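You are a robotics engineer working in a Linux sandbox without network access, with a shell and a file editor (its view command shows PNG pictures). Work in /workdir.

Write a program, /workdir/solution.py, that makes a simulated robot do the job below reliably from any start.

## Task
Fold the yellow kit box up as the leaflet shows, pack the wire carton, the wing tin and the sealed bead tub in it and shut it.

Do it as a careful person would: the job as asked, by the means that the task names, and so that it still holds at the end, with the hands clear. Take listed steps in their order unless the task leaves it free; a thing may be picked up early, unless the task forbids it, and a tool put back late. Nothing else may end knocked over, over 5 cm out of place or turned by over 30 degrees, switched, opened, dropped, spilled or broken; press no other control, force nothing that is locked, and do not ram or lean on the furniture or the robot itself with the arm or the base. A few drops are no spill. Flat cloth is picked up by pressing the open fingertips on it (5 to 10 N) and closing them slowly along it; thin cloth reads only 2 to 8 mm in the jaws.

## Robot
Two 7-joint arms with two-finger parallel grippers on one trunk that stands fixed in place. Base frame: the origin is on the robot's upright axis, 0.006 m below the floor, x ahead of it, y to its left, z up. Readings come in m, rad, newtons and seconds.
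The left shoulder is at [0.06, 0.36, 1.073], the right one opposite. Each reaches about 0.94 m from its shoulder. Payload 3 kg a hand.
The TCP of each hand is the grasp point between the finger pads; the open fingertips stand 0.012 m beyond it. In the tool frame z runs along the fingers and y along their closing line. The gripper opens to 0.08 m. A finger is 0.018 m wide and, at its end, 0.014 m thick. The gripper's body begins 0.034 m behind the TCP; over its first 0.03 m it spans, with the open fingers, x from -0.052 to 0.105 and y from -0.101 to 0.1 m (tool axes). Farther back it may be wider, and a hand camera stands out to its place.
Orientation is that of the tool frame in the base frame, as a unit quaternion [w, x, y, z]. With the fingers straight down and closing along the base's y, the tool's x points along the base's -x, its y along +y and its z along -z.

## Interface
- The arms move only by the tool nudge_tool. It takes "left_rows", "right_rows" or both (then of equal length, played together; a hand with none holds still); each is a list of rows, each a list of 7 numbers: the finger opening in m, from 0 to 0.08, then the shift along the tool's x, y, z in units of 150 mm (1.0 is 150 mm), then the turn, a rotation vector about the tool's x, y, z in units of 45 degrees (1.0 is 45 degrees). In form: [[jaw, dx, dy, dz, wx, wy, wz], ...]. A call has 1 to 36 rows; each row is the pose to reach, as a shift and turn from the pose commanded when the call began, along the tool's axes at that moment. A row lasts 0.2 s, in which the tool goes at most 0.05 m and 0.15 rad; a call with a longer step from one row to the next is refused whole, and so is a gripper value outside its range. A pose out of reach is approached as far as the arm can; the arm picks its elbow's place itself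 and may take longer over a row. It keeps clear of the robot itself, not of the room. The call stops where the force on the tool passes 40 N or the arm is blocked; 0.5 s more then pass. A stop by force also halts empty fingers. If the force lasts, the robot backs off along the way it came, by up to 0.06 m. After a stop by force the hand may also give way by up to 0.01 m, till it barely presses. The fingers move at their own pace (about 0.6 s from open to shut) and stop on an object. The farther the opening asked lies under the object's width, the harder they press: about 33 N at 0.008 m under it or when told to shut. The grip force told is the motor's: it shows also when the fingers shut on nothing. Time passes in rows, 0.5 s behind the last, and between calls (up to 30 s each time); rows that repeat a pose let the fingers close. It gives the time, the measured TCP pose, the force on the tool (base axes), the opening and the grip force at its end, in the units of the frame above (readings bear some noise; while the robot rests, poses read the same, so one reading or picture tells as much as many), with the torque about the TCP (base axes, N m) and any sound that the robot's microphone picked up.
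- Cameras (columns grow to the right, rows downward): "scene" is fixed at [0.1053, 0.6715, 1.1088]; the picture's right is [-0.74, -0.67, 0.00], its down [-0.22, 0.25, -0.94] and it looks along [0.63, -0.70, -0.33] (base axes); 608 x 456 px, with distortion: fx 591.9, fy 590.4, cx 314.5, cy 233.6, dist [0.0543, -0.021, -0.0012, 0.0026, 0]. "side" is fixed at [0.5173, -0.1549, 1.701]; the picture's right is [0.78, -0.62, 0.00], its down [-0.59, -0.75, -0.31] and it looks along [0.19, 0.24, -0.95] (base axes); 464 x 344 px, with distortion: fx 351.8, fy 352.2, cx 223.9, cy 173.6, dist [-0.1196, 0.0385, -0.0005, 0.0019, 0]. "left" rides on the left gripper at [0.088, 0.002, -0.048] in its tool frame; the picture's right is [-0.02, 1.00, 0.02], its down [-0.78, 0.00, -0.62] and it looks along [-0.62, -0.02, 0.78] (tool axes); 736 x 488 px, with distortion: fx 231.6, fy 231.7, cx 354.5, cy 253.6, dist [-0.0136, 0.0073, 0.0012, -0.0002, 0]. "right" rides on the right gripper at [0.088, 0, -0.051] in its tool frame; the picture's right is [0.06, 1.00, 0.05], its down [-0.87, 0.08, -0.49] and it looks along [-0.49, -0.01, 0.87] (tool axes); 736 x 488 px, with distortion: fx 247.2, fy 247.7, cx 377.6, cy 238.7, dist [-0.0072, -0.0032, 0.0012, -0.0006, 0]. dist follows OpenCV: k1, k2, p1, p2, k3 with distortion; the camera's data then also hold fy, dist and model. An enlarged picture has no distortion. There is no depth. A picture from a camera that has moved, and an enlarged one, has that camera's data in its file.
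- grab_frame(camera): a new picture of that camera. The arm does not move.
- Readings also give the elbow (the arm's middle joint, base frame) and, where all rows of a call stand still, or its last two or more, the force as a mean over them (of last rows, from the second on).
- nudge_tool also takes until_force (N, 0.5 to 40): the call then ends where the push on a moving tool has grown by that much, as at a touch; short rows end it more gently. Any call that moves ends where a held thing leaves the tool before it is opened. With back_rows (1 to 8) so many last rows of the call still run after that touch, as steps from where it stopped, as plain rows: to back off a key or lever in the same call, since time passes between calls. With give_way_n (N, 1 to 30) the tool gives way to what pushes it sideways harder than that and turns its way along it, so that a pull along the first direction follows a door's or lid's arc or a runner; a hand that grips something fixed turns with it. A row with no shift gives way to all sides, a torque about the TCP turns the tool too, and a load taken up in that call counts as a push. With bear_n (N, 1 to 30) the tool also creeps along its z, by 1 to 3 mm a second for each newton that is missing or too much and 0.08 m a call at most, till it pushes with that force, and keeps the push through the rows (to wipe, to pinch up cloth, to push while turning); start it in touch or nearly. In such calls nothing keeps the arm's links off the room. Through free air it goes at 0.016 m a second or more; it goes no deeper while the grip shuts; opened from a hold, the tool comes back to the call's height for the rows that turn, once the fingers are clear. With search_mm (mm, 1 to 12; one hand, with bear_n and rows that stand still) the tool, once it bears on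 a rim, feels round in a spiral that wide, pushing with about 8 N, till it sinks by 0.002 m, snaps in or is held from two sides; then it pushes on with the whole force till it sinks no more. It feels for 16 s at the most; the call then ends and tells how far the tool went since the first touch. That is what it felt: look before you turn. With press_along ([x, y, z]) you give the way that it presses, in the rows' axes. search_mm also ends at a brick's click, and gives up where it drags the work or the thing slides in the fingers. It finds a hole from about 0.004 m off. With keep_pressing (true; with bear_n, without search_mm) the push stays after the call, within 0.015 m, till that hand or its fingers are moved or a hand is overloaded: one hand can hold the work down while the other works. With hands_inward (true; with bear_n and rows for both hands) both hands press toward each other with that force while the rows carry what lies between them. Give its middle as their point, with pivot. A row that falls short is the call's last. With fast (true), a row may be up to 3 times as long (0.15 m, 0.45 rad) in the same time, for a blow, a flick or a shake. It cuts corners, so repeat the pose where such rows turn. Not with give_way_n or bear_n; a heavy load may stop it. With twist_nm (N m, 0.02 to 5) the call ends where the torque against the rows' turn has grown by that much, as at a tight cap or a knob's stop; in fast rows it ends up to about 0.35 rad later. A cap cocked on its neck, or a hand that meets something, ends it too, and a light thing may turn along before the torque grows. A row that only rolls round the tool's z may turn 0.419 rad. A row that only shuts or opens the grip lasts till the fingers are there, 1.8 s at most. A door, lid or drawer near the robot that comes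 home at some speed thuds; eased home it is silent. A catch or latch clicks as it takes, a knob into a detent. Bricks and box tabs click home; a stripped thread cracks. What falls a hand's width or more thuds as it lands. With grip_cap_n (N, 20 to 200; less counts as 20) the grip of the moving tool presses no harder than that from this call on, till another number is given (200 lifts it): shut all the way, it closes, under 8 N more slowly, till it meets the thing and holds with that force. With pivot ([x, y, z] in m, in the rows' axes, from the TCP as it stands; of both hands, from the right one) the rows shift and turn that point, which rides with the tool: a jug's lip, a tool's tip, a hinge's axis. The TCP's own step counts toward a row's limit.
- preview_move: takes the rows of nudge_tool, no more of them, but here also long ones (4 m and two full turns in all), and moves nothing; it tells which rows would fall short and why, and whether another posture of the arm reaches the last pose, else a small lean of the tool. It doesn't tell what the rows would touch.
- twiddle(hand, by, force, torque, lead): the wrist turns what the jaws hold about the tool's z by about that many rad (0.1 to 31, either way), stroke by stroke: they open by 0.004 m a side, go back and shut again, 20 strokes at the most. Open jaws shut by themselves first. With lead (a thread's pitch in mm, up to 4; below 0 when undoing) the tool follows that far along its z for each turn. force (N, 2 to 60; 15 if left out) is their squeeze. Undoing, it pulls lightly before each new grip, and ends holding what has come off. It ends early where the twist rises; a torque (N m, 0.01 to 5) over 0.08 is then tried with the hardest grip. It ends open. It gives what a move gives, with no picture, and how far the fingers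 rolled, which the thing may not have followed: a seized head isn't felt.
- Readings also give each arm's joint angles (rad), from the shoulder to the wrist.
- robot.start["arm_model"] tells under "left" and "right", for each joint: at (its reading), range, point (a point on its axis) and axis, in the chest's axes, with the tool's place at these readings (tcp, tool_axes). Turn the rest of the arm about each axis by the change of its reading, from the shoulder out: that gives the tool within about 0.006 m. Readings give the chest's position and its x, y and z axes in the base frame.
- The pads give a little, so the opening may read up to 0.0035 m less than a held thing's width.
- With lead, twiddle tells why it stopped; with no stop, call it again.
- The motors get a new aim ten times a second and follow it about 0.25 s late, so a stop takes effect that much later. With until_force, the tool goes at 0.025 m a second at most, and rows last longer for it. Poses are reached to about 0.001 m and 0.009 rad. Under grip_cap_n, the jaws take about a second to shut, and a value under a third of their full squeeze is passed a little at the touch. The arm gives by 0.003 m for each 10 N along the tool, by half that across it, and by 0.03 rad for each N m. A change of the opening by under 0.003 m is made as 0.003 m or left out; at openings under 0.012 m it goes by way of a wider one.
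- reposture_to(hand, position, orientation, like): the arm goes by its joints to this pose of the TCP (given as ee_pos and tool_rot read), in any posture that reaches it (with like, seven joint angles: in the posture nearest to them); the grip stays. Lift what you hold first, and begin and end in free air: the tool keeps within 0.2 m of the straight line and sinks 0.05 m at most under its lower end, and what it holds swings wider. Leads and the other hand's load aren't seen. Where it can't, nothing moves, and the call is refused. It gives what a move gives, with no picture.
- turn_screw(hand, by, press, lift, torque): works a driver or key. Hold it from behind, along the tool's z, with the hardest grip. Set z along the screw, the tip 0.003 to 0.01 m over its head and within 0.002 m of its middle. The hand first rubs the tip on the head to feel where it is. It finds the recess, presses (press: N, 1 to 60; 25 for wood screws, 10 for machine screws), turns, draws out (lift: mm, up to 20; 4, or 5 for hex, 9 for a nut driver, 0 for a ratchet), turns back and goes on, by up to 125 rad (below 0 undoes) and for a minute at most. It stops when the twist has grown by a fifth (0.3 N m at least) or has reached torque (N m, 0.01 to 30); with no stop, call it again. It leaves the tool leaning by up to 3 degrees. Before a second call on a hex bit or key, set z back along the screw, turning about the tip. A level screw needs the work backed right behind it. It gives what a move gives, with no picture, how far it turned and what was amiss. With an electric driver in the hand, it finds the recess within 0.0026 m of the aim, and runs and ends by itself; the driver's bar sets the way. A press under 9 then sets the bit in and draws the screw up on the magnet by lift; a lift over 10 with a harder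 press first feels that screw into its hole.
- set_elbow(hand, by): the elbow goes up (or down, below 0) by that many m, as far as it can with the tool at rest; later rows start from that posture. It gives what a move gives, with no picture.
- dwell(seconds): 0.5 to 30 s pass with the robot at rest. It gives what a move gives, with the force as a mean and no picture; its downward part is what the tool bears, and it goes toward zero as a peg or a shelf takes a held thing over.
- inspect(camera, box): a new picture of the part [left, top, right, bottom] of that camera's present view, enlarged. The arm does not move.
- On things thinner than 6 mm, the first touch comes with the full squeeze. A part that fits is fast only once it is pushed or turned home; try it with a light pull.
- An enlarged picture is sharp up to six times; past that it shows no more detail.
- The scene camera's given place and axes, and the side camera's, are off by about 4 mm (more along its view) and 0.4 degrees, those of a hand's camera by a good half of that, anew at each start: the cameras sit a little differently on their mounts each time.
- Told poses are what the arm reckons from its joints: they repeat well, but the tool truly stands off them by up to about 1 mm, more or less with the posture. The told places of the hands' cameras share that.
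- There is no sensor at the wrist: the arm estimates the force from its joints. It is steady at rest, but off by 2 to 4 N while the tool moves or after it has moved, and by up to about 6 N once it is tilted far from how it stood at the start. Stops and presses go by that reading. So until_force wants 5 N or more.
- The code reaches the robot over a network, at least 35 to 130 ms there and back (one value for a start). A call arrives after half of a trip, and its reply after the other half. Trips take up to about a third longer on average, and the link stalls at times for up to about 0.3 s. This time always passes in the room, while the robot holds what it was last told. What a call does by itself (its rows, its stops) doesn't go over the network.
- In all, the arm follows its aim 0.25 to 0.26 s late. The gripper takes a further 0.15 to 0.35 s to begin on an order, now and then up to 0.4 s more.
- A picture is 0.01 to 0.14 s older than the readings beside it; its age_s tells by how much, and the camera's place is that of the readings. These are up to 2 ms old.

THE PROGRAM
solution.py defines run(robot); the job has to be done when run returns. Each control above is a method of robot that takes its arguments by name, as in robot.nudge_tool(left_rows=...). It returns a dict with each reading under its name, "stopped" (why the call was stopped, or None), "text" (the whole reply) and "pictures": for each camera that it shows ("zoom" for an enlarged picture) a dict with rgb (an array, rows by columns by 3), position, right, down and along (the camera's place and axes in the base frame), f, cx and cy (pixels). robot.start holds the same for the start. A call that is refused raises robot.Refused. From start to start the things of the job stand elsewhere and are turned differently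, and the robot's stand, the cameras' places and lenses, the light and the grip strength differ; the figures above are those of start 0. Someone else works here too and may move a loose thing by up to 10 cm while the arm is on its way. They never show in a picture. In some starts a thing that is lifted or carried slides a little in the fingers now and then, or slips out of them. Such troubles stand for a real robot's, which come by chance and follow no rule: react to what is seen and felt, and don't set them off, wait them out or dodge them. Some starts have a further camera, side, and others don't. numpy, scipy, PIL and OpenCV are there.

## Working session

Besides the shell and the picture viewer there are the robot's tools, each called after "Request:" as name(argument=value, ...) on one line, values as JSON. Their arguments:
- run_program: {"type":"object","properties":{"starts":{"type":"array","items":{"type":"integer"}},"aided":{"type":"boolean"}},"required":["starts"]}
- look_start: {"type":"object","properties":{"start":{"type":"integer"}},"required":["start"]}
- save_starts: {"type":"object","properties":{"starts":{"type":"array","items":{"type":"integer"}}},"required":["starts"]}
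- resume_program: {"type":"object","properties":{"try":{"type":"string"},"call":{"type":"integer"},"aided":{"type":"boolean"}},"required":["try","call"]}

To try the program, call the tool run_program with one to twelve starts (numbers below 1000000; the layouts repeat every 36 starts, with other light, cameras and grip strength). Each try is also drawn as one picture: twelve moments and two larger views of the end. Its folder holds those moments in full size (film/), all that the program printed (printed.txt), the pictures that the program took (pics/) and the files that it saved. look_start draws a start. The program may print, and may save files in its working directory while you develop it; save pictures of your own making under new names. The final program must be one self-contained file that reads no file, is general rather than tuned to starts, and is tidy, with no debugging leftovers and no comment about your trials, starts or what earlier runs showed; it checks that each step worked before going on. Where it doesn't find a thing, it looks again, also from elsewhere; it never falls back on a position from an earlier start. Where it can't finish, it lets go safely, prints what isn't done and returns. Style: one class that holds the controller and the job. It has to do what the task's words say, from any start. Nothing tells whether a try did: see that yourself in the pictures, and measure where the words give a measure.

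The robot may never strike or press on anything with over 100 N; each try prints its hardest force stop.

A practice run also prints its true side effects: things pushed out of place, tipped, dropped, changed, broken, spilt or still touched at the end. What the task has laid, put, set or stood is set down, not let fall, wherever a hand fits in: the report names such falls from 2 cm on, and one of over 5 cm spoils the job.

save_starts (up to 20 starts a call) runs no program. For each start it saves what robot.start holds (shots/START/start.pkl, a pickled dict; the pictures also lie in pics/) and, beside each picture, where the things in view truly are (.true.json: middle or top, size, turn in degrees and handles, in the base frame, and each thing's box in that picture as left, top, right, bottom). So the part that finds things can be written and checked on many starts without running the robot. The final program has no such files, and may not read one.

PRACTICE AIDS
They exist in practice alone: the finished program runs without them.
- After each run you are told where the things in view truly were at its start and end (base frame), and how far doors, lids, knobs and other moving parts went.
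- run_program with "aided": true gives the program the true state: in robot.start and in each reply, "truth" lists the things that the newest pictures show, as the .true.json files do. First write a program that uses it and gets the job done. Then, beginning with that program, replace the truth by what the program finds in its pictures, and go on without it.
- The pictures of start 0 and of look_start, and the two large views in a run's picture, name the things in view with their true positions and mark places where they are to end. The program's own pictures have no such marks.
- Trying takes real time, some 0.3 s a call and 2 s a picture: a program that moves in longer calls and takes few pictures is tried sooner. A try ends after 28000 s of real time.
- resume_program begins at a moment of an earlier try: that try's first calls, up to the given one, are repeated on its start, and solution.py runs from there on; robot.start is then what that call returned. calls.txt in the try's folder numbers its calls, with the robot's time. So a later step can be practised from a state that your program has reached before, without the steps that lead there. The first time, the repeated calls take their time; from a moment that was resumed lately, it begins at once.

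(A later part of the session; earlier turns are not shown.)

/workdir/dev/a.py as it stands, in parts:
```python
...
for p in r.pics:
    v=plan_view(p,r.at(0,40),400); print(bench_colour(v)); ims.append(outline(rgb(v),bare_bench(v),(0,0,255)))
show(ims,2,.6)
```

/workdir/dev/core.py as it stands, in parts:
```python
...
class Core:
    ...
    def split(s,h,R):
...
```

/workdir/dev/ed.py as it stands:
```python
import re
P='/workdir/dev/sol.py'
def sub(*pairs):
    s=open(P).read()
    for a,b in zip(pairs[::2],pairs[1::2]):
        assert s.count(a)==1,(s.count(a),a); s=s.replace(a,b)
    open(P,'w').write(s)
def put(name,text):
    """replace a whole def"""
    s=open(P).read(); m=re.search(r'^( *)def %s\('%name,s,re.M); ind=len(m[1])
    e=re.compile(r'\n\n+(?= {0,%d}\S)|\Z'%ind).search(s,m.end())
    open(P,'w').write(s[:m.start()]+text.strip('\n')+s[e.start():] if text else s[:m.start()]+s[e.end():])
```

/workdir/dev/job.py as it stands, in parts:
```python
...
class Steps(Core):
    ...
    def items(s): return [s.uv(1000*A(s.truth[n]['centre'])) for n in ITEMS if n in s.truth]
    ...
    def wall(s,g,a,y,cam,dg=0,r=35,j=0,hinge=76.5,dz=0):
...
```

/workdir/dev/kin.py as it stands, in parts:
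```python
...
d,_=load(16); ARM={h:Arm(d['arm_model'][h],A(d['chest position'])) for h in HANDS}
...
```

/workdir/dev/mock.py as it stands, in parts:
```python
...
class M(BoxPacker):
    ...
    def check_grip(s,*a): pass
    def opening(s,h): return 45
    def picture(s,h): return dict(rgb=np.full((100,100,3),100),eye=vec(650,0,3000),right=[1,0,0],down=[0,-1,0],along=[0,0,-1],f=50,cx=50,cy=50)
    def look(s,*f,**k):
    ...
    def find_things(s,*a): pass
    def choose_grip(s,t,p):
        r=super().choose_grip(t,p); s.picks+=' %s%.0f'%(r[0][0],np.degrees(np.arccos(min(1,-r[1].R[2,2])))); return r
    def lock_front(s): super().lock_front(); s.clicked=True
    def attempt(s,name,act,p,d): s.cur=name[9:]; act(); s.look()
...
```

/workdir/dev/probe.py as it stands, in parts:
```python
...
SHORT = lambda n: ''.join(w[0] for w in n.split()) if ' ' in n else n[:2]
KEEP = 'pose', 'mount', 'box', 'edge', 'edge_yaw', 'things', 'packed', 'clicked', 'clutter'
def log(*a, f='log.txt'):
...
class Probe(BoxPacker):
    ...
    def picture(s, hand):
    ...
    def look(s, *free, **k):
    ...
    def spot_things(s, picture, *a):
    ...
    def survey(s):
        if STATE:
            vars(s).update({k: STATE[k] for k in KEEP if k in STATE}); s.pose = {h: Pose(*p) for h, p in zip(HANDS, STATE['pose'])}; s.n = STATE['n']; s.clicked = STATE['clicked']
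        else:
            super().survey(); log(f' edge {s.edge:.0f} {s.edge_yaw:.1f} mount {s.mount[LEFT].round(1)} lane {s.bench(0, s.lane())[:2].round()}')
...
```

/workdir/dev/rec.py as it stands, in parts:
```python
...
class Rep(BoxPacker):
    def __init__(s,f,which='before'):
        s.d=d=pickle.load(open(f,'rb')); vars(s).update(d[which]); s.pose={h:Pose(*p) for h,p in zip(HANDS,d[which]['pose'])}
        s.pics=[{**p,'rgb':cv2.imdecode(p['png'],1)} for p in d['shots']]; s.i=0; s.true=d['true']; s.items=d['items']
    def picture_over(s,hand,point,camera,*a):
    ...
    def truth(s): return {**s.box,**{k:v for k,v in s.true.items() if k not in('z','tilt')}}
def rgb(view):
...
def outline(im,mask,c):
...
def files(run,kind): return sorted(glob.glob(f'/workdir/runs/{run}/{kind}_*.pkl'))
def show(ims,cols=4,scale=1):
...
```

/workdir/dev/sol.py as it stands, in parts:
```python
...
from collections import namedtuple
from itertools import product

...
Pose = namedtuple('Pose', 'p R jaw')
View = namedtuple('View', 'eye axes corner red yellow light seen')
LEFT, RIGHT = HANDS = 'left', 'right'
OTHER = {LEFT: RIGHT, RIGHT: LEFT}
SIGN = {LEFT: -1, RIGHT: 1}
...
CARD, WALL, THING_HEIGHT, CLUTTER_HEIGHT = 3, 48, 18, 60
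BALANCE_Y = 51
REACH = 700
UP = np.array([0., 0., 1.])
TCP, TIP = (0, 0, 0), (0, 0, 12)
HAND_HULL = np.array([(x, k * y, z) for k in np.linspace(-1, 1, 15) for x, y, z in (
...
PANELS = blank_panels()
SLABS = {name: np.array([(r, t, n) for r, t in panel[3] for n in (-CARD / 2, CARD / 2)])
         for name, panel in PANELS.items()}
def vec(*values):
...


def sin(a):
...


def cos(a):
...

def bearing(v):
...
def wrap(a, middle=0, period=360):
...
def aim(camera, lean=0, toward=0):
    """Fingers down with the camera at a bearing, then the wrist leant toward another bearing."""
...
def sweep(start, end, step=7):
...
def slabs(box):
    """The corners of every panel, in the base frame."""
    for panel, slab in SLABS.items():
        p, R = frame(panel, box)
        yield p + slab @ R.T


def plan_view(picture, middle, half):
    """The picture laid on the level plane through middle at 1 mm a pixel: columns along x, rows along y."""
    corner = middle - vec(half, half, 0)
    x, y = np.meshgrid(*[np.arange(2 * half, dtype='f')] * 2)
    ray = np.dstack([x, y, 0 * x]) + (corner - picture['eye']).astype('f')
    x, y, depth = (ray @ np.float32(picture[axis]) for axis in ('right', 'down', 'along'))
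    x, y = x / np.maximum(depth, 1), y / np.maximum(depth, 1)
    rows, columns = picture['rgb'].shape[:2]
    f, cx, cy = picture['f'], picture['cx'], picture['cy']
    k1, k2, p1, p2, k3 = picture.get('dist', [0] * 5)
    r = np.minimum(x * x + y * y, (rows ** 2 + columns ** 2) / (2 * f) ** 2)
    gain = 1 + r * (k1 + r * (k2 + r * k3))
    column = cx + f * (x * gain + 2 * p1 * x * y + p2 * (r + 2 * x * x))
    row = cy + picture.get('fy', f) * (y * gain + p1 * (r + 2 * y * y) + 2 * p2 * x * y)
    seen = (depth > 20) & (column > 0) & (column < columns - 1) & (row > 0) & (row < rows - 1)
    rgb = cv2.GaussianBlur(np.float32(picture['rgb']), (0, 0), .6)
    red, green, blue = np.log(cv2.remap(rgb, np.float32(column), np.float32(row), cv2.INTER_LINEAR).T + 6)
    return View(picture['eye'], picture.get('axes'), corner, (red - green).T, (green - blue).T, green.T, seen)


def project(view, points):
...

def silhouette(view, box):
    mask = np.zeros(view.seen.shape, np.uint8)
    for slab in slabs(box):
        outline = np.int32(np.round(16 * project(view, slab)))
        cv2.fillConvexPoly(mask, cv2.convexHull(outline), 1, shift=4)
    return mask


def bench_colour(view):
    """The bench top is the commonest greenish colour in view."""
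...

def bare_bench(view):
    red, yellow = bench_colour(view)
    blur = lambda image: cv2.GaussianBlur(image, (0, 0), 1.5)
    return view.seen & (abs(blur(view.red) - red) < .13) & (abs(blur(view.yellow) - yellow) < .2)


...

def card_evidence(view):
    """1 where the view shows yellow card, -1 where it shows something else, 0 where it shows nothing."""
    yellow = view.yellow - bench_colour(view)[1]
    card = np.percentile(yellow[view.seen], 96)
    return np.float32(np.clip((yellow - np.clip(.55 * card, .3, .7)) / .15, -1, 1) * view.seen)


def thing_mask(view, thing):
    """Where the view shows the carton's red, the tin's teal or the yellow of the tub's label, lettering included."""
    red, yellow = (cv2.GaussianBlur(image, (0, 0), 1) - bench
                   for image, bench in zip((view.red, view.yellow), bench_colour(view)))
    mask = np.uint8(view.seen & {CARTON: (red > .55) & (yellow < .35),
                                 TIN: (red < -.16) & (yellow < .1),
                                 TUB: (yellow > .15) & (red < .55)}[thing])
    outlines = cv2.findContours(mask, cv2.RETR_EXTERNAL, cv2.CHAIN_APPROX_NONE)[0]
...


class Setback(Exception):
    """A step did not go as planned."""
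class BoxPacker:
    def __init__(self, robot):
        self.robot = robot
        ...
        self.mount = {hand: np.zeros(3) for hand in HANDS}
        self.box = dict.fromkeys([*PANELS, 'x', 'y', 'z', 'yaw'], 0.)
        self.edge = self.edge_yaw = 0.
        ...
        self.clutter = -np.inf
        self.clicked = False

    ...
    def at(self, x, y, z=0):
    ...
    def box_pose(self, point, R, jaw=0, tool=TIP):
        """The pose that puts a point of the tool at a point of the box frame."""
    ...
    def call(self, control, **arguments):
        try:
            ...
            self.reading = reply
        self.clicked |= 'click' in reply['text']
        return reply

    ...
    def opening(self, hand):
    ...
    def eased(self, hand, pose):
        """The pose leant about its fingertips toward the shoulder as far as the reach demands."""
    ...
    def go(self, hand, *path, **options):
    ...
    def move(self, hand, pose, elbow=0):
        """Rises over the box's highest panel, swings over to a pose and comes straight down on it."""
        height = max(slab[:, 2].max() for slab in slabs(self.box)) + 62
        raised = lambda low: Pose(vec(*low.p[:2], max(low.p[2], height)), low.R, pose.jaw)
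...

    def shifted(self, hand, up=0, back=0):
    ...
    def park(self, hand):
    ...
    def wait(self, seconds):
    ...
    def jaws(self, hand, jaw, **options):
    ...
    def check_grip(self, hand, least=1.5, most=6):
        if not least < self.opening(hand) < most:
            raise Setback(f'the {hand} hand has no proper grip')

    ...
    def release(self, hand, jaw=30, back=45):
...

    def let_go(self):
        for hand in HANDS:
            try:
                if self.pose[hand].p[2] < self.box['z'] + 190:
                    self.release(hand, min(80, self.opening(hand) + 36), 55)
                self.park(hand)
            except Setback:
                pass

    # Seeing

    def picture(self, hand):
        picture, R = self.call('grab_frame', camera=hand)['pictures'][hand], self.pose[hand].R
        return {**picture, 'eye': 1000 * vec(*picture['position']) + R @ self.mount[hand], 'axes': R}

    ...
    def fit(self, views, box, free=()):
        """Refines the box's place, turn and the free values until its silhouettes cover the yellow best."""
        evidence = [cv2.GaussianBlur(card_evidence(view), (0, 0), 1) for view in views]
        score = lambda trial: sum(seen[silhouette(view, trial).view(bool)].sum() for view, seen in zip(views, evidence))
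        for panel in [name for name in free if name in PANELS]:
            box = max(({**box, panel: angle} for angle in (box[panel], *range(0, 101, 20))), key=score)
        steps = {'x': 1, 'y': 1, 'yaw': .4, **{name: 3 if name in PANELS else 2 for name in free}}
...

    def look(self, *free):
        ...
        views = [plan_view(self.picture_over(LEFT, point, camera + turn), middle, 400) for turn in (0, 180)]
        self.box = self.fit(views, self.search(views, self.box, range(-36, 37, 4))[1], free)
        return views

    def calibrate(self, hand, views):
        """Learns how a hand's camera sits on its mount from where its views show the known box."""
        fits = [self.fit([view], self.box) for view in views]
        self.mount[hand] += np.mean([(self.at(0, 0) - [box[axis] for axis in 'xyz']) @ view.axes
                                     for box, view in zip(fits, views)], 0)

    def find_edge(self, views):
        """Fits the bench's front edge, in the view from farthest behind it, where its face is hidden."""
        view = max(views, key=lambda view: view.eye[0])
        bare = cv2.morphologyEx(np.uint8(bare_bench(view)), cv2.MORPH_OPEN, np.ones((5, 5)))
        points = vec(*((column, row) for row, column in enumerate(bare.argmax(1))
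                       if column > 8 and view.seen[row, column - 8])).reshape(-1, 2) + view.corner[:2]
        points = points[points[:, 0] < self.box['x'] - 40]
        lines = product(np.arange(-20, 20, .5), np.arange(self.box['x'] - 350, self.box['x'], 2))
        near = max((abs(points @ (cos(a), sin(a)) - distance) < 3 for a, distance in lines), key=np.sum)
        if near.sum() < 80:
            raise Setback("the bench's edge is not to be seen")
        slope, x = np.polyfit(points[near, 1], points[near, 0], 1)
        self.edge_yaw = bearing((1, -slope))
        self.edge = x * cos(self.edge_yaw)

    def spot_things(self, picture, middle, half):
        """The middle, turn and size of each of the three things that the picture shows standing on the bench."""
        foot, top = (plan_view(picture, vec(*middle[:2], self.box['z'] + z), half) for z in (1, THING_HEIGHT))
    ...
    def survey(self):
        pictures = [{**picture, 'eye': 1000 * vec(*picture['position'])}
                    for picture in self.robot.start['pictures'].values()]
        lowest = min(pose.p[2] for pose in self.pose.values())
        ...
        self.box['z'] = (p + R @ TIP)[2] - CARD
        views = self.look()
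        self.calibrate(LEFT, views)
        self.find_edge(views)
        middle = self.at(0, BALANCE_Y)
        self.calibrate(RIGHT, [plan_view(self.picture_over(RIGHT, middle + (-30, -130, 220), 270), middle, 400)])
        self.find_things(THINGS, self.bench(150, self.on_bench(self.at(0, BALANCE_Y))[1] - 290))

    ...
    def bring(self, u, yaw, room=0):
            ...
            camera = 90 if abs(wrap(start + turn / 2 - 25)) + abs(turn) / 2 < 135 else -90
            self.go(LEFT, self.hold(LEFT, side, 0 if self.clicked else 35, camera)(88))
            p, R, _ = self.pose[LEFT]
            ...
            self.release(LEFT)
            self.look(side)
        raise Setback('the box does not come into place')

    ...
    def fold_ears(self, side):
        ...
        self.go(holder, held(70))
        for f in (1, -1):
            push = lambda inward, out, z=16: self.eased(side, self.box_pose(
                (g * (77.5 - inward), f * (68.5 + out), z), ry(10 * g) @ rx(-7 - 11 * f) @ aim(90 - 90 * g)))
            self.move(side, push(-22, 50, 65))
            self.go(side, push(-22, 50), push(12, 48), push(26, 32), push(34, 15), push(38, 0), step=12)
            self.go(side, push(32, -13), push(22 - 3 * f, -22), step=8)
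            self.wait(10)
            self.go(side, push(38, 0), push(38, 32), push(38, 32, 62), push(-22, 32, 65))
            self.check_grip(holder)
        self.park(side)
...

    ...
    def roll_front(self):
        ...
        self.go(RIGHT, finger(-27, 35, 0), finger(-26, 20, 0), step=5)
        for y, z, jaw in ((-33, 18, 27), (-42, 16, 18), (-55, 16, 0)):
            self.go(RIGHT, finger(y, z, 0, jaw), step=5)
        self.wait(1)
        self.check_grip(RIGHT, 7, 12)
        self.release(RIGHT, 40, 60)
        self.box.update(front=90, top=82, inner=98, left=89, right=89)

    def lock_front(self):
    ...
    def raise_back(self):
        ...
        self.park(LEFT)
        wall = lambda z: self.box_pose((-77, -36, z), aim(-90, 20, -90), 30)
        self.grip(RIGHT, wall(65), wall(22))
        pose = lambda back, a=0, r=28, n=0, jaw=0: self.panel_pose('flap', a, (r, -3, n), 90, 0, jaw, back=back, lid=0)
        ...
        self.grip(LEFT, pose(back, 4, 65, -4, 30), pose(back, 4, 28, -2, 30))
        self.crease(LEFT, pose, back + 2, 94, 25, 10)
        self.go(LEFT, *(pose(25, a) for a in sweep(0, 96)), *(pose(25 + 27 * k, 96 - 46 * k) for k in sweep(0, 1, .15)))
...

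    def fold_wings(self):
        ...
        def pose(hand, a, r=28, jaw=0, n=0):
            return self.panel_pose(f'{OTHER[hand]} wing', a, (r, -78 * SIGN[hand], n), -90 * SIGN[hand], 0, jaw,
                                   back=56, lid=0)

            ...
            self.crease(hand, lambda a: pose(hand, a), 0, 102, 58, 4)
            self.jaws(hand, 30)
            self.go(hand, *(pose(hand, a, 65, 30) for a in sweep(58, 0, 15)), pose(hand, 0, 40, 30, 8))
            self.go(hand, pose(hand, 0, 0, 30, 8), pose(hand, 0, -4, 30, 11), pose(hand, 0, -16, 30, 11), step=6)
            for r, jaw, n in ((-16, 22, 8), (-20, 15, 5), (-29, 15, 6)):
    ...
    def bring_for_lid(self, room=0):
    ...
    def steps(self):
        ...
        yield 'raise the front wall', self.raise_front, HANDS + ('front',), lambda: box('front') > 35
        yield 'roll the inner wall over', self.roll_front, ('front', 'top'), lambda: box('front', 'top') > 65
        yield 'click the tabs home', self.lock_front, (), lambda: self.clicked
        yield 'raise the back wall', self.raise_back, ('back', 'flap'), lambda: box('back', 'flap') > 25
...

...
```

View /workdir/pics/m.png

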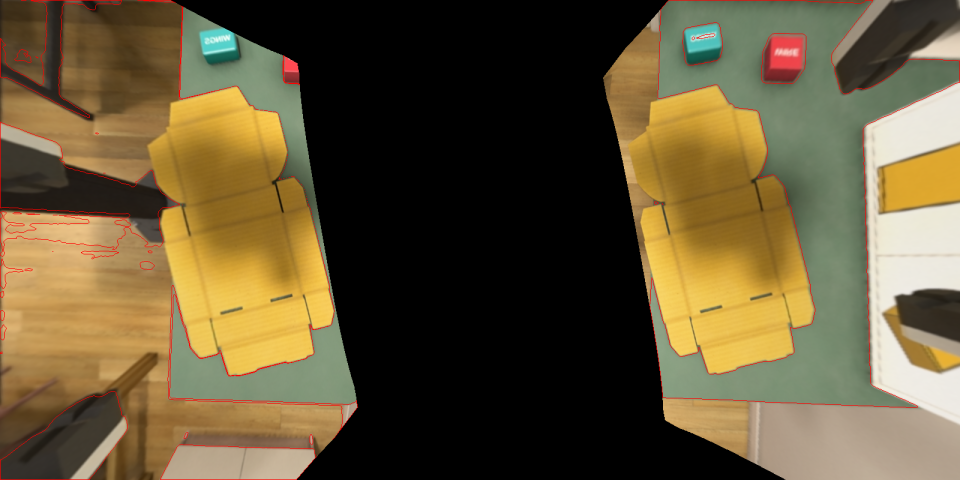

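```bash
cd /workdir/dev && python3 - <<'EOF'
from ed import *
put('bench_colour','')
put('bare_bench','''
def bare_bench(view):
    return view.seen & (abs(blur(view.red, 1.5)) < .13) & (abs(blur(view.yellow, 1.5)) < .2)
''')
put('card_evidence','''
def card_evidence(view):
    """1 where the view shows yellow card, -1 where it shows something else, 0 where it shows nothing."""
    card = np.percentile(view.yellow[view.seen], 96)
    return np.float32(np.clip((view.yellow - np.clip(.55 * card, .3, .7)) / .15, -1, 1) * view.seen)
''')
put('calibrate','''
    def calibrate(self, hand, views):
        """Learns from views of the known blank how a hand's camera sits on its mount and what colour it gives the bench."""
        shifts, colours = [], []
        for view in views:
            box = self.fit([view], self.box)
            shifts.append((self.at(0, 0) - [box[axis] for axis in 'xyz']) @ view.axes)
            around = view.seen & (abs(cv2.distanceTransform(1 - silhouette(view, box), cv2.DIST_L2, 3) - 25) < 15)
            around &= view.red < np.percentile(view.red[around], 60)
            colours.append(np.c_[view.red[around], view.yellow[around]])
        self.mount[hand] += np.mean(shifts, 0)
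        self.tint[hand] += np.median(np.concatenate(colours), 0)
''')
put('find_edge','''
    def find_edge(self, views):
        """Fits the bench's front edge in views from behind it, where its face is hidden."""
        points = []
        for view in views:
            bare = cv2.morphologyEx(np.uint8(bare_bench(view)), cv2.MORPH_OPEN, np.ones((5, 5)))
            rows, columns = np.nonzero((bare[:, 9:] > bare[:, 8:-1]) & view.seen[:, :-9])
            points += list(np.c_[columns + 9, rows] + view.corner[:2])
        points = vec(*(point for point in points if point[0] < self.box['x'] - 40)).reshape(-1, 2)
        lines = product(np.arange(-20, 20, .5), np.arange(self.box['x'] - 350, self.box['x'], 2))
        near = max((abs(points @ (cos(a), sin(a)) - distance) < 3 for a, distance in lines), key=np.sum)
        if near.sum() < 80:
            raise Setback("the bench's edge is not to be seen")
        slope, x = np.polyfit(points[near, 1], points[near, 0], 1)
        self.edge_yaw = bearing((1, -slope))
        self.edge = x * cos(self.edge_yaw)
''')
sub("""    red, yellow = (cv2.GaussianBlur(image, (0, 0), 1) - bench
                   for image, bench in zip((view.red, view.yellow), bench_colour(view)))
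""","    red, yellow = blur(view.red), blur(view.yellow)\n",
"def plan_view(","""def blur(image, sigma=1):
    return cv2.GaussianBlur(np.float32(image), (0, 0), sigma)


def plan_view(""",
"cv2.GaussianBlur(np.float32(picture['rgb']), (0, 0), .6)","blur(picture['rgb'], .6)","cv2.GaussianBlur(card_evidence(view), (0, 0), 1)","blur(card_evidence(view))",
"    return View(picture['eye'], picture.get('axes'), corner, (red - green).T, (green - blue).T, green.T, seen)",
"    red, yellow = (red - green).T - picture['tint'][0], (green - blue).T - picture['tint'][1]\n    return View(picture['eye'], picture.get('axes'), corner, red, yellow, green.T, seen)",
"        self.box = dict.fromkeys","        self.tint = {hand: vec(*BENCH_TINT) for hand in HANDS}\n        self.box = dict.fromkeys",
"REACH = 700\n","REACH = 700\nBENCH_TINT = -.15, .2\n",
"        return {**picture, 'eye': 1000 * vec(*picture['position']) + R @ self.mount[hand], 'axes': R}",
"        eye = 1000 * vec(*picture['position']) + R @ self.mount[hand]\n        return {**picture, 'eye': eye, 'axes': R, 'tint': self.tint[hand].tolist()}",
"'eye': 1000 * vec(*picture['position'])}\n","'eye': 1000 * vec(*picture['position']), 'tint': BENCH_TINT}\n",
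"""        views = self.look()
        self.calibrate(LEFT, views)
        self.find_edge(views)
        middle = self.at(0, BALANCE_Y)
        self.calibrate(RIGHT, [plan_view(self.picture_over(RIGHT, middle + (-30, -130, 220), 270), middle, 400)])
""","""        self.calibrate(LEFT, self.look())
        middle = self.at(0, BALANCE_Y)
        from_behind = self.picture_over(LEFT, middle + (0, 0, 210), 20)
        self.calibrate(RIGHT, [plan_view(self.picture_over(RIGHT, middle + (-20, -130, 220), 280), middle, 400)])
        self.find_edge([plan_view(picture, middle, 450) for picture in (from_behind, self.picture(RIGHT))])
""",
# wings
"back=56, lid=0","back=54, lid=0",
"""            self.jaws(hand, 30)
            self.go(hand, *(pose(hand, a, 65, 30) for a in sweep(58, 0, 15)), pose(hand, 0, 40, 30, 8))
""","""            self.jaws(hand, 40)
            self.go(hand, *(pose(hand, a, 65, 40) for a in sweep(58, 0, 15)), pose(hand, 0, 40, 40, -1))
            self.go(hand, pose(hand, 0, 2, 40, -1), step=6)
            self.go(hand, pose(hand, 0, 2, 30, 4))
""",
"raise Setback(f'the {hand} hand has no proper grip')","raise Setback(f'the {hand} hand has no proper grip: its jaws are {self.opening(hand):.1f} mm apart')",
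"aim(-90, 20, -90), 30)","aim(-90, 27, -90), 30)","back + 2, 94, 25, 10)","back + 2, 90, 25, 12)")
EOF
sed -i "s/'packed', 'clicked', 'clutter'/'packed', 'clicked', 'clutter', 'tint'/" probe.py
sed -i "s/s.pics=\[{\*\*p,/s.tint=getattr(s,'tint',{h:vec(*BENCH_TINT) for h in HANDS}); s.pics=[{'tint':BENCH_TINT,**p,/" rec.py
./F 054_start16 311 320; ./F 054_start16 313 319 q; ./F 054_start16 262 268
```

```text
311 raise_back r F1 o29.9 e0  
312 raise_back r F2 o29.9 e0  
313 raise_back r F2 o2.7 e0  
314 raise_back l F2 o30.3 e0  
315 raise_back l F4 o30.3  
316 raise_back l F5 o30.3 e0  
317 raise_back l F3 o30.3 e1  
318 raise_back l F5 o2.7 e1  fl=3
319 raise_back l F3 o2.7 e9 left hand out of reach, approached as far as the arm can: row 15 (row 15: the arm would meet the other arm; short by 0.009
320 let_go:368 park l F2 o14.3 stopped (right hand): passed its limit at 58 N 
313 ('right', [0.46, 0.53, 0.1, 2.18, 0.66, 0.51, -2.14], [507.0, -53.0, 779.0], [-1.1, -2.2, 0.4])
314 ('left', [0.06, -0.22, -0.02, 2.52, -0.0, 0.84, -1.0], [500.0, 340.0, 995.0], [1.8, 0.9, -0.7])
315 ('left', [-0.43, 0.34, 0.0, 2.81, 1.67, 1.5, -1.58], [398.0, 294.0, 858.0], [-0.4, -3.2, 3.1])
316 ('left', [-0.44, 0.78, 0.0, 2.57, 1.67, 1.53, -1.79], [398.0, 294.0, 747.0], [1.3, -0.8, 4.5])
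317 ('left', [-0.39, 0.78, 0.07, 2.56, 1.77, 1.49, -1.78], [417.0, 262.0, 747.0], [0.3, -1.7, 2.1])
318 ('left', [-0.39, 0.78, 0.07, 2.56, 1.77, 1.5, -1.79], [416.0, 262.0, 748.0], [0.6, -1.6, 4.5])
319 ('left', [-0.02, 0.18, 0.58, 2.2, -0.15, 0.82, 1.18], [523.0, 79.0, 953.0], [-0.8, 2.1, 1.7])
262 roll_front l F1 o29.9  le=89 to=91 in=19
263 roll_front r F5 o36.0 e2  x=552 to=98 rfe=92 in=36
264 roll_front r F5 o27.5 e2  y=23 lfe=90 in=47
265 roll_front r F5 o20.4 e2  to=93 in=67
266 roll_front r F6 o9.2 e2  to=73 in=107
267 roll_front   
268 roll_front r F2 o40.1 e2  in=104
```

```bash
cd /workdir/dev && ./F 054_start0 301 304; ./F 054_start1 286 291; grep -h "^30[0-3] " ../runs/054_start0/calls.txt; ./F 054_start16 101 126 | grep '='
```

```text
301 roll_front r F4 o17.0 e3  to=82 in=81
302 roll_front   
303 let_go:367 release r F2 o53.0 e4  to=77 in=102
304 let_go:367 release r F2 o53.0 e0  
286 roll_front r F7 o27.1 e4  in=45
287 roll_front r F6 o19.6 e4  in=64 lfe=90 to=95 rfe=90
288 roll_front r F7 o14.3 e4  x=617 y=220 in=93 to=75
289 roll_front   
290 let_go:367 release r F1 o49.7 e5  y=223 in=102
291 let_go:367 release r F2 o49.7 e0  
300 656.2 s nudge_tool
301 657.6 s nudge_tool
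302 659.3 s dwell
303 661.7 s nudge_tool
106 fold_ears r F2 o2.7 e0  z=742 ri=80
107 fold_ears r F2 o2.7 e1  ri=70
111 fold_ears l F4 o0.0 e0  lbe=114 le=75
112 fold_ears l F3 o0.0 e1  lbe=159 le=63
114 fold_ears l F1 o0.0 e1  lbe=95
118 fold_ears l F1 o0.0 e0  x=507 z=728 ya=-93 ti=16 le=88 lfe=92
119 fold_ears l F7 o0.0 e2  le=83 lfe=136
121 fold_ears l F2 o0.0 e0  le=71 lfe=80
124 fold_ears r F1 o29.9 e1  z=745 ti=0
```

```bash
cd /workdir/dev && python3 - <<'EOF'
from ed import *
sub("""            self.go(side, push(-22, 50), push(12, 48), push(26, 32), push(34, 15), push(38, 0), step=12)
            self.go(side, push(32, -13), push(22 - 3 * f, -22), step=8)
            self.wait(10)
            self.go(side, push(38, 0), push(38, 32), push(38, 32, 62), push(-22, 32, 65))
""","""            self.go(side, *map(push, (-22, 12, 26, 34, 38), (50, 48, 32, 15, 0), heights), step=12)
            self.go(side, push(32, -13, heights[-1]), push(22 - 3 * f, -22, heights[-1]), step=8)
            self.wait(10)
            self.go(side, *map(push, (38, 38, 38, -22), (0, 32, 32, 32), (heights[-1] + 3 - 3 * f, 42, 62, 65)))
""","        for f in (1, -1):\n","        # The finger climbs with the front ear: dragging it down would tip the box over the bench's edge.\n        for f, heights in ((1, [16] * 5), (-1, [10, 22, 28, 32, 34])):\n",
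"""        for y, z, jaw in ((-33, 18, 27), (-42, 16, 18), (-55, 16, 0)):
            self.go(RIGHT, finger(y, z, 0, jaw), step=5)
        self.wait(1)
""","""        for y, z, jaw, rows in ((-33, 18, 27, 1), (-42, 16, 18, 1), (-55, 16, 0, 8)):
            self.go(RIGHT, *[finger(y, z, 0, jaw)] * rows, step=5)
        self.box.update(front=89, top=82, inner=98, left=90, right=90)
""","        self.box.update(front=90, top=82, inner=98, left=89, right=89)\n","",
"self.clicked = False","self.clicks = 0","self.clicked |= 'click' in reply['text']","self.clicks += reply['text'].count('click')","0 if self.clicked else 35","0 if self.clicks else 35","lambda: self.clicked","lambda: self.clicks > 1",
"('front', 'top'), lambda: box('front', 'top') > 65","('front',), lambda: box('front', 'top') > 76",
"            self.look(side)\n","            self.look(*() if self.clicks else [side])\n",
"aim(-90, 27, -90), 30)","aim(90, 27, -90), 30)","wall(65), wall(22))","wall(65), wall(26))",
"""        score = lambda trial: sum(seen[silhouette(view, trial).view(bool)].sum() for view, seen in zip(views, evidence))
        for panel in [name for name in free if name in PANELS]:
""","""        expected = {panel: box[panel] for panel in free if panel in PANELS}

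        def score(trial):
            cover = sum(seen[silhouette(view, trial).view(bool)].sum() for view, seen in zip(views, evidence))
            return cover - 4 * sum(abs(trial[panel] - angle) for panel, angle in expected.items())

        for panel in expected:
""",
"""[1], free)
        return views
""","""[1], free)
        if np.mean([card_evidence(view)[(silhouette(view, self.box) & view.seen) > 0].mean() for view in views]) < .6:
            raise Setback('the box is not to be seen')
        return views
""")
put('let_go','''
    def let_go(self):
        """Opens and draws back both hands, the higher one first, and parks them."""
        hands = sorted(HANDS, key=lambda hand: -self.pose[hand].p[2])
        for hand in hands:
            with suppress(Setback):
                self.release(hand, min(80, self.opening(hand) + 36), 55)
        for hand in hands:
            with suppress(Setback):
                self.park(hand)
''')
put('pack','''
    def hover(self, thing):
        """Brings a hand just over a thing and sees that it is still there. Gives the hand, the grip and the slot."""
        before = np.inf
        for _ in range(5):
            self.find_things([thing], self.things[thing][0])
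            place = self.things[thing][0]
            hand, pose, slot = self.choose_grip(thing, self.picture_over(RIGHT, place + 200 * UP, 270))
            self.park(OTHER[hand])
            self.move(hand, pose._replace(p=pose.p + 58 * UP))
            if norm(self.spot_things(self.picture(hand), place, 100).get(thing, [before])[0] - place) < 6:
                return hand, pose, slot
            before = place
        raise Setback(f'the {thing} does not stay in place')

    def pack(self, thing):
        self.bring_for_lid()
        hand, pose, (x, y, heading) = self.hover(thing)
        if self.go(hand, pose, until_force=10):
            raise Setback(f'the fingers met something at the {thing}')
        self.jaws(hand, 0, grip_cap_n=20)
        self.check_grip(hand, 28, 62)
        width, droop = self.opening(hand), 28 * norm(pose.R[:2, 2])
        over = lambda z: self.box_pose((x, y, z), aim(heading))
        lifted, above = self.shifted(hand, 58 + droop), over(64 + droop)
        first, last = (wrap(bearing(p.R[:, 0]), 180 + 60 * SIGN[hand]) for p in (pose, above))
        turn = [Pose(lifted.p, aim(a), 0) for a in sweep(first, last, 20)]
        carry = [Pose(p, above.R, 0) for p in np.linspace(lifted.p, above.p, 6)]
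        if self.go(hand, lifted, *(self.eased(hand, p) for p in turn + carry), above, over(24 + droop), step=20):
            raise Setback(f'the {thing} slipped out')
        self.go(hand, over(7), step=3, until_force=6)
        self.check_grip(hand, 28, 62)
        self.jaws(hand, width + 7, grip_cap_n=200)
        self.go(hand, self.shifted(hand, 60), step=12)
        self.packed[thing] = x, y
''')
sub("from itertools","from contextlib import suppress\nfrom itertools")
EOF
sed -i "s/'clicked', 'clutter'/'clicks', 'clutter'/; s/; s.clicked = STATE\['clicked'\]//" probe.py; sed -i "s/s.clicked=True/s.clicks=2/; s/def picture(s,h): return dict(/def spot_things(s,*a): return s.things\n    def picture(s,h): return dict(tint=(0,0),/" mock.py
cat > a.py <<'EOF'
from rec import *
from multiprocessing import Pool
cv2.setNumThreads(1)
def one(f):
    r=Rep(f); T=r.truth(); free=r.d['args'][0]
    if r.true.get('tilt',0)>5 or r.true['z']<500: return ''
    if T['inner']>80: r.box.update(front=89,top=82,inner=98,left=90,right=90); free=[p for p in free if p not in('left','right','top')]
    try: V=r.look(*free)
    except Setback: return f[-18:]+' LOST'
    q=np.mean([card_evidence(v)[(silhouette(v,r.box)&v.seen)>0].mean() for v in V])
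    e=[r.box[k]-T[k] for k in('x','y')]+[wrap(r.box['yaw']-T['yaw'])]
    bad=[f'{p}={r.box[p]:.0f}/{T[p]:.0f}' for p in free if abs(r.box[p]-T[p])>7]
    return f"{f[-15:-4]} q{q:.2f} {np.round(e,1)} {' '.join(bad)}" if bad or norm(e[:2])>2.6 or abs(e[2])>1.1 or q<.85 else ''
if __name__=='__main__':
    R=Pool(2).map(one,files(sys.argv[1],'look')); print(len(R)); print('\n'.join(r for r in R if r))
EOF
cp a.py t4.py; python3 t4.py '054*'; G='^(raise_back|pack):(?!.sing|.q3|.lim[12]|.unch)' python3 mock.py
```

```text
76
t0/look_006 q0.73 [-1.   2.5  0. ] 
t0/look_017 q0.66 [-1.  3.  0.] 
t0/look_039 q0.66 [-0.5  1.   0. ] 
t0/look_083 q0.96 [0.4 2.2 0.1] left=78/71
t0/look_135 q0.95 [ 1.5  1.  -0.6] left back ear=103/92
t0/look_168 q0.94 [ 1.   0.5 -0.4] left back ear=104/94
t0/look_184 q0.93 [ 0.9  1.7 -0.5] left=78/71
t0/look_238 q0.92 [ 1.4  2.2 -0.1] left=80/71
t0/look_281 q0.89 [-0.4  2.9 -0.1] left=78/71
t0/look_312 q0.84 [1.5 1.  0. ] 
t0/look_326 q0.85 [2. 0. 0.] 
t0/look_414 q0.82 [ 2.  -0.5  0.2] 
t0/look_443 q0.80 [ 2.  -0.5  0. ] 
t0/look_466 q0.79 [ 1.  -0.5  0. ] 
t1/look_007 q0.94 [ 0.5  1.5 -0.2] z=735/727
t1/look_087 q0.91 [-2.5 -0.5  0. ] left=80/71
t1/look_103 q0.92 [-0.6  1.6  0.4] left=80/71
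t1/look_122 q0.91 [ 0.  -1.5  0.6] right=78/71
t1/look_155 q0.89 [ 1.   1.  -0.2] left=80/71 left back ear=104/94
t1/look_171 q0.89 [-0.1  3.6  0.2] left=83/71
t1/look_209 q0.89 [0.  0.  0.2] left=77/70 right front ear=97/89
t1/look_225 q0.88 [-0.6  3.1 -0.2] left=83/71
t1/look_268 q0.84 [1.1 3.  0.2] left=80/71
t1/look_299 q0.84 [-0.5 -2.5  0.2] front=97/90
t1/look_313 q0.81 [0. 0. 0.] 
t1/look_329 q0.82 [-1.9  0.8  0.2] 
t1/look_357 q0.87 [0.  0.5 0. ] flap=60/46
t1/look_373 q0.79 [ 2.  -1.2  0.4] 
t1/look_401 q0.83 [ 3.5 -1.   0.8] 
t1/look_427 q0.80 [ 3.  -2.  -0.2] 
t1/look_456 q0.75 [ 4.  -2.5 -0.2] 
t1/look_472 q0.73 [ 2.6 -1.6 -0.2] 
t1/look_501 q0.69 [ 3.5 -1.5 -0.2] 
t1/look_522 q0.67 [ 3. -2.  0.] 
t1/look_553 q0.71 [4.  0.5 0.6] flap=53/46 right wing=69/58
t1/look_574 q0.66 [ 3.9 -2.7  0. ] 
t1/look_596 q0.72 [ 2.5 -1.  -0.8] flap=59/46 right wing=58/46
t1/look_617 q0.68 [ 8.6 -4.   0. ] 
t1/look_650 q0.70 [ 5.5 -3.   0. ] flap=55/45 left wing=63/53
16/look_007 q0.98 [ 0.   0.5 -0.2] z=746/757
16/look_133 q0.97 [ 1.5 -1.   0. ] left back ear=104/95
[0]  [1]  [2]  [3]  [4]  [5]  [6]  [7]  [8] pack:rfar=11 [9]  [10]  [11]  [12]  [13]  [14]  [15]  [16] back:lspin=5 [17]  [18]  [19]  
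```

```bash
cd /workdir/dev && cat > v1.py <<'EOF'
from rec import *
ims=[]
for f in sys.argv[1:]:
    r=Rep(glob.glob(f'/workdir/runs/{f.split(":")[0]}/look_{int(f.split(":")[1]):03d}.pkl')[0],'after'); T=r.truth()
    for p in r.pics:
        v=plan_view(p,r.at(0,40),400); im=rgb(v); outline(im,card_evidence(v)>0,(255,0,0)); outline(im,silhouette(v,T),(0,0,255)); ims.append(im[130:-130,100:-160])
show(ims,4,.66)
EOF
python3 v1.py 054_start0:17 054_start1:171 054_start1:329 054_start1:574
```

```text
(no output)
```

View /workdir/pics/m.png

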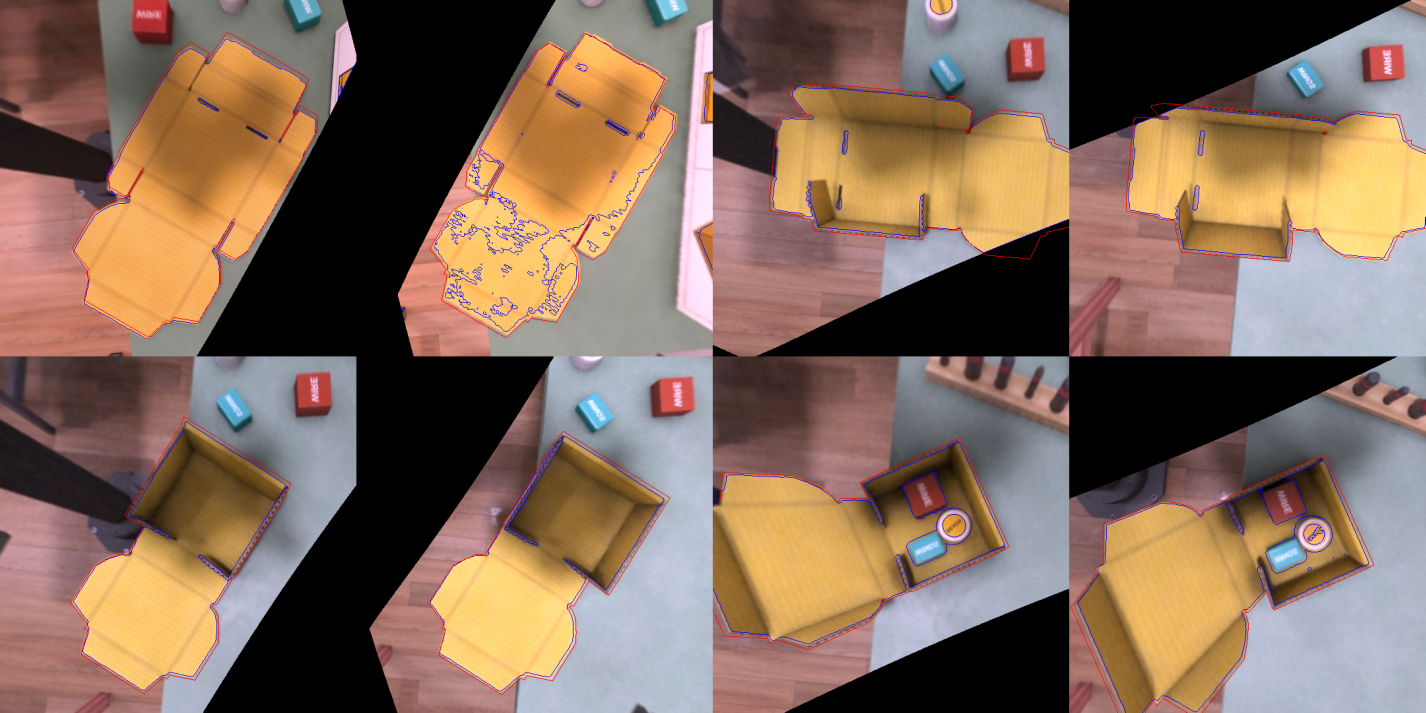

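```bash
cd /workdir/dev && cat > t5.py <<'EOF'
from rec import *
from multiprocessing import Pool
cv2.setNumThreads(1)
def faces(view,box):
    mask=np.zeros(view.seen.shape,np.uint8)
    for slab in slabs(box):
        face=slab[int((view.eye-slab[0])@(slab[1]-slab[0])>0)::2]
        cv2.fillConvexPoly(mask,cv2.convexHull(np.int32(np.round(16*project(view,face)))),1,shift=4)
    return mask
def ev(k,lo,hi,kr=0,w=.15):
    def f(view):
        y=view.yellow-kr*np.maximum(view.red,0)
        return np.float32(np.clip((y-np.clip(k*np.percentile(y[view.seen],96),lo,hi))/w,-1,1)*view.seen)
    return f
VAR={'base':(silhouette,card_evidence),'faces':(faces,card_evidence),'f.4':(faces,ev(.4,.2,.5)),'f.35r':(faces,ev(.35,.15,.45,.5)),'f.25r':(faces,ev(.25,.1,.35,.7,.1)),'s.25r':(silhouette,ev(.25,.1,.35,.7,.1))}
def one(a):
    f,var=a; sol.silhouette,sol.card_evidence=VAR[var]
    r=Rep(f); T=r.truth(); free=r.d['args'][0]
    if r.true.get('tilt',0)>5 or r.true['z']<500 or 'z' in free: return
    if T['inner']>80: r.box.update(front=89,top=82,inner=98,left=90,right=90); free=[p for p in free if p not in('left','right','top')]
    V=[plan_view(p,r.at(0,40),400) for p in r.pics]; b=r.fit(V,{**r.box,'x':T['x']+2,'y':T['y']-2,'yaw':T['yaw']+1},free)
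    return np.hypot(b['x']-T['x'],b['y']-T['y']),abs(wrap(b['yaw']-T['yaw'])),max([abs(b[p]-T[p]) for p in free]+[0]),-np.mean([sol.card_evidence(v)[(sol.silhouette(v,b)&v.seen)>0].mean() for v in V])
if __name__=='__main__':
    np.set_printoptions(precision=2)
    for var in sys.argv[2:] or VAR:
        R=np.array([r for r in Pool(2).map(one,[(f,var) for f in files(sys.argv[1],'look')]) if r]); print(var,len(R),R.mean(0),R.max(0))
EOF
python3 t5.py '054*'
```

```text
base 67 [ 2.11  0.33  4.12 -0.87] [ 9.62  1.   14.5  -0.66]
faces 67 [ 1.46  0.28  2.26 -0.88] [ 7.83  1.   14.5  -0.66]
f.4 67 [ 1.2   0.27  1.96 -0.93] [ 6.32  0.8  13.   -0.77]
f.35r 67 [ 1.3   0.28  2.15 -0.92] [ 6.5   0.8  14.5  -0.75]
f.25r 67 [ 1.42  0.27  2.23 -0.93] [ 6.32  0.8  13.   -0.76]
s.25r 67 [ 1.94  0.31  3.75 -0.92] [ 8.2   1.   14.5  -0.72]
```

```bash
cd /workdir/dev && python3 - <<'EOF'
from ed import *
put('silhouette','''
def silhouette(view, box):
    """Where the view shows the box's printed faces. The card's cut edges are dark and do not count."""
    mask = np.zeros(view.seen.shape, np.uint8)
    for outer, inner in slabs(box):
        face = inner if (view.eye - outer[0]) @ (inner[0] - outer[0]) > 0 else outer
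        cv2.fillConvexPoly(mask, cv2.convexHull(np.int32(np.round(16 * project(view, face)))), 1, shift=4)
    return mask
''')
sub("np.array([(r, t, n) for r, t in panel[3] for n in (-CARD / 2, CARD / 2)])","np.array([[(r, t, n) for r, t in panel[3]] for n in (-CARD / 2, CARD / 2)])",
"slab[:, 2].max()","slab[..., 2].max()","The corners of every panel,","The corners of every panel's outer and inner face,","np.clip(.55 * card, .3, .7)","np.clip(.4 * card, .2, .5)","for view in views]) < .6:","for view in views]) < .5:")
EOF
cd ..; dev/B
```

```text
(no output)
```

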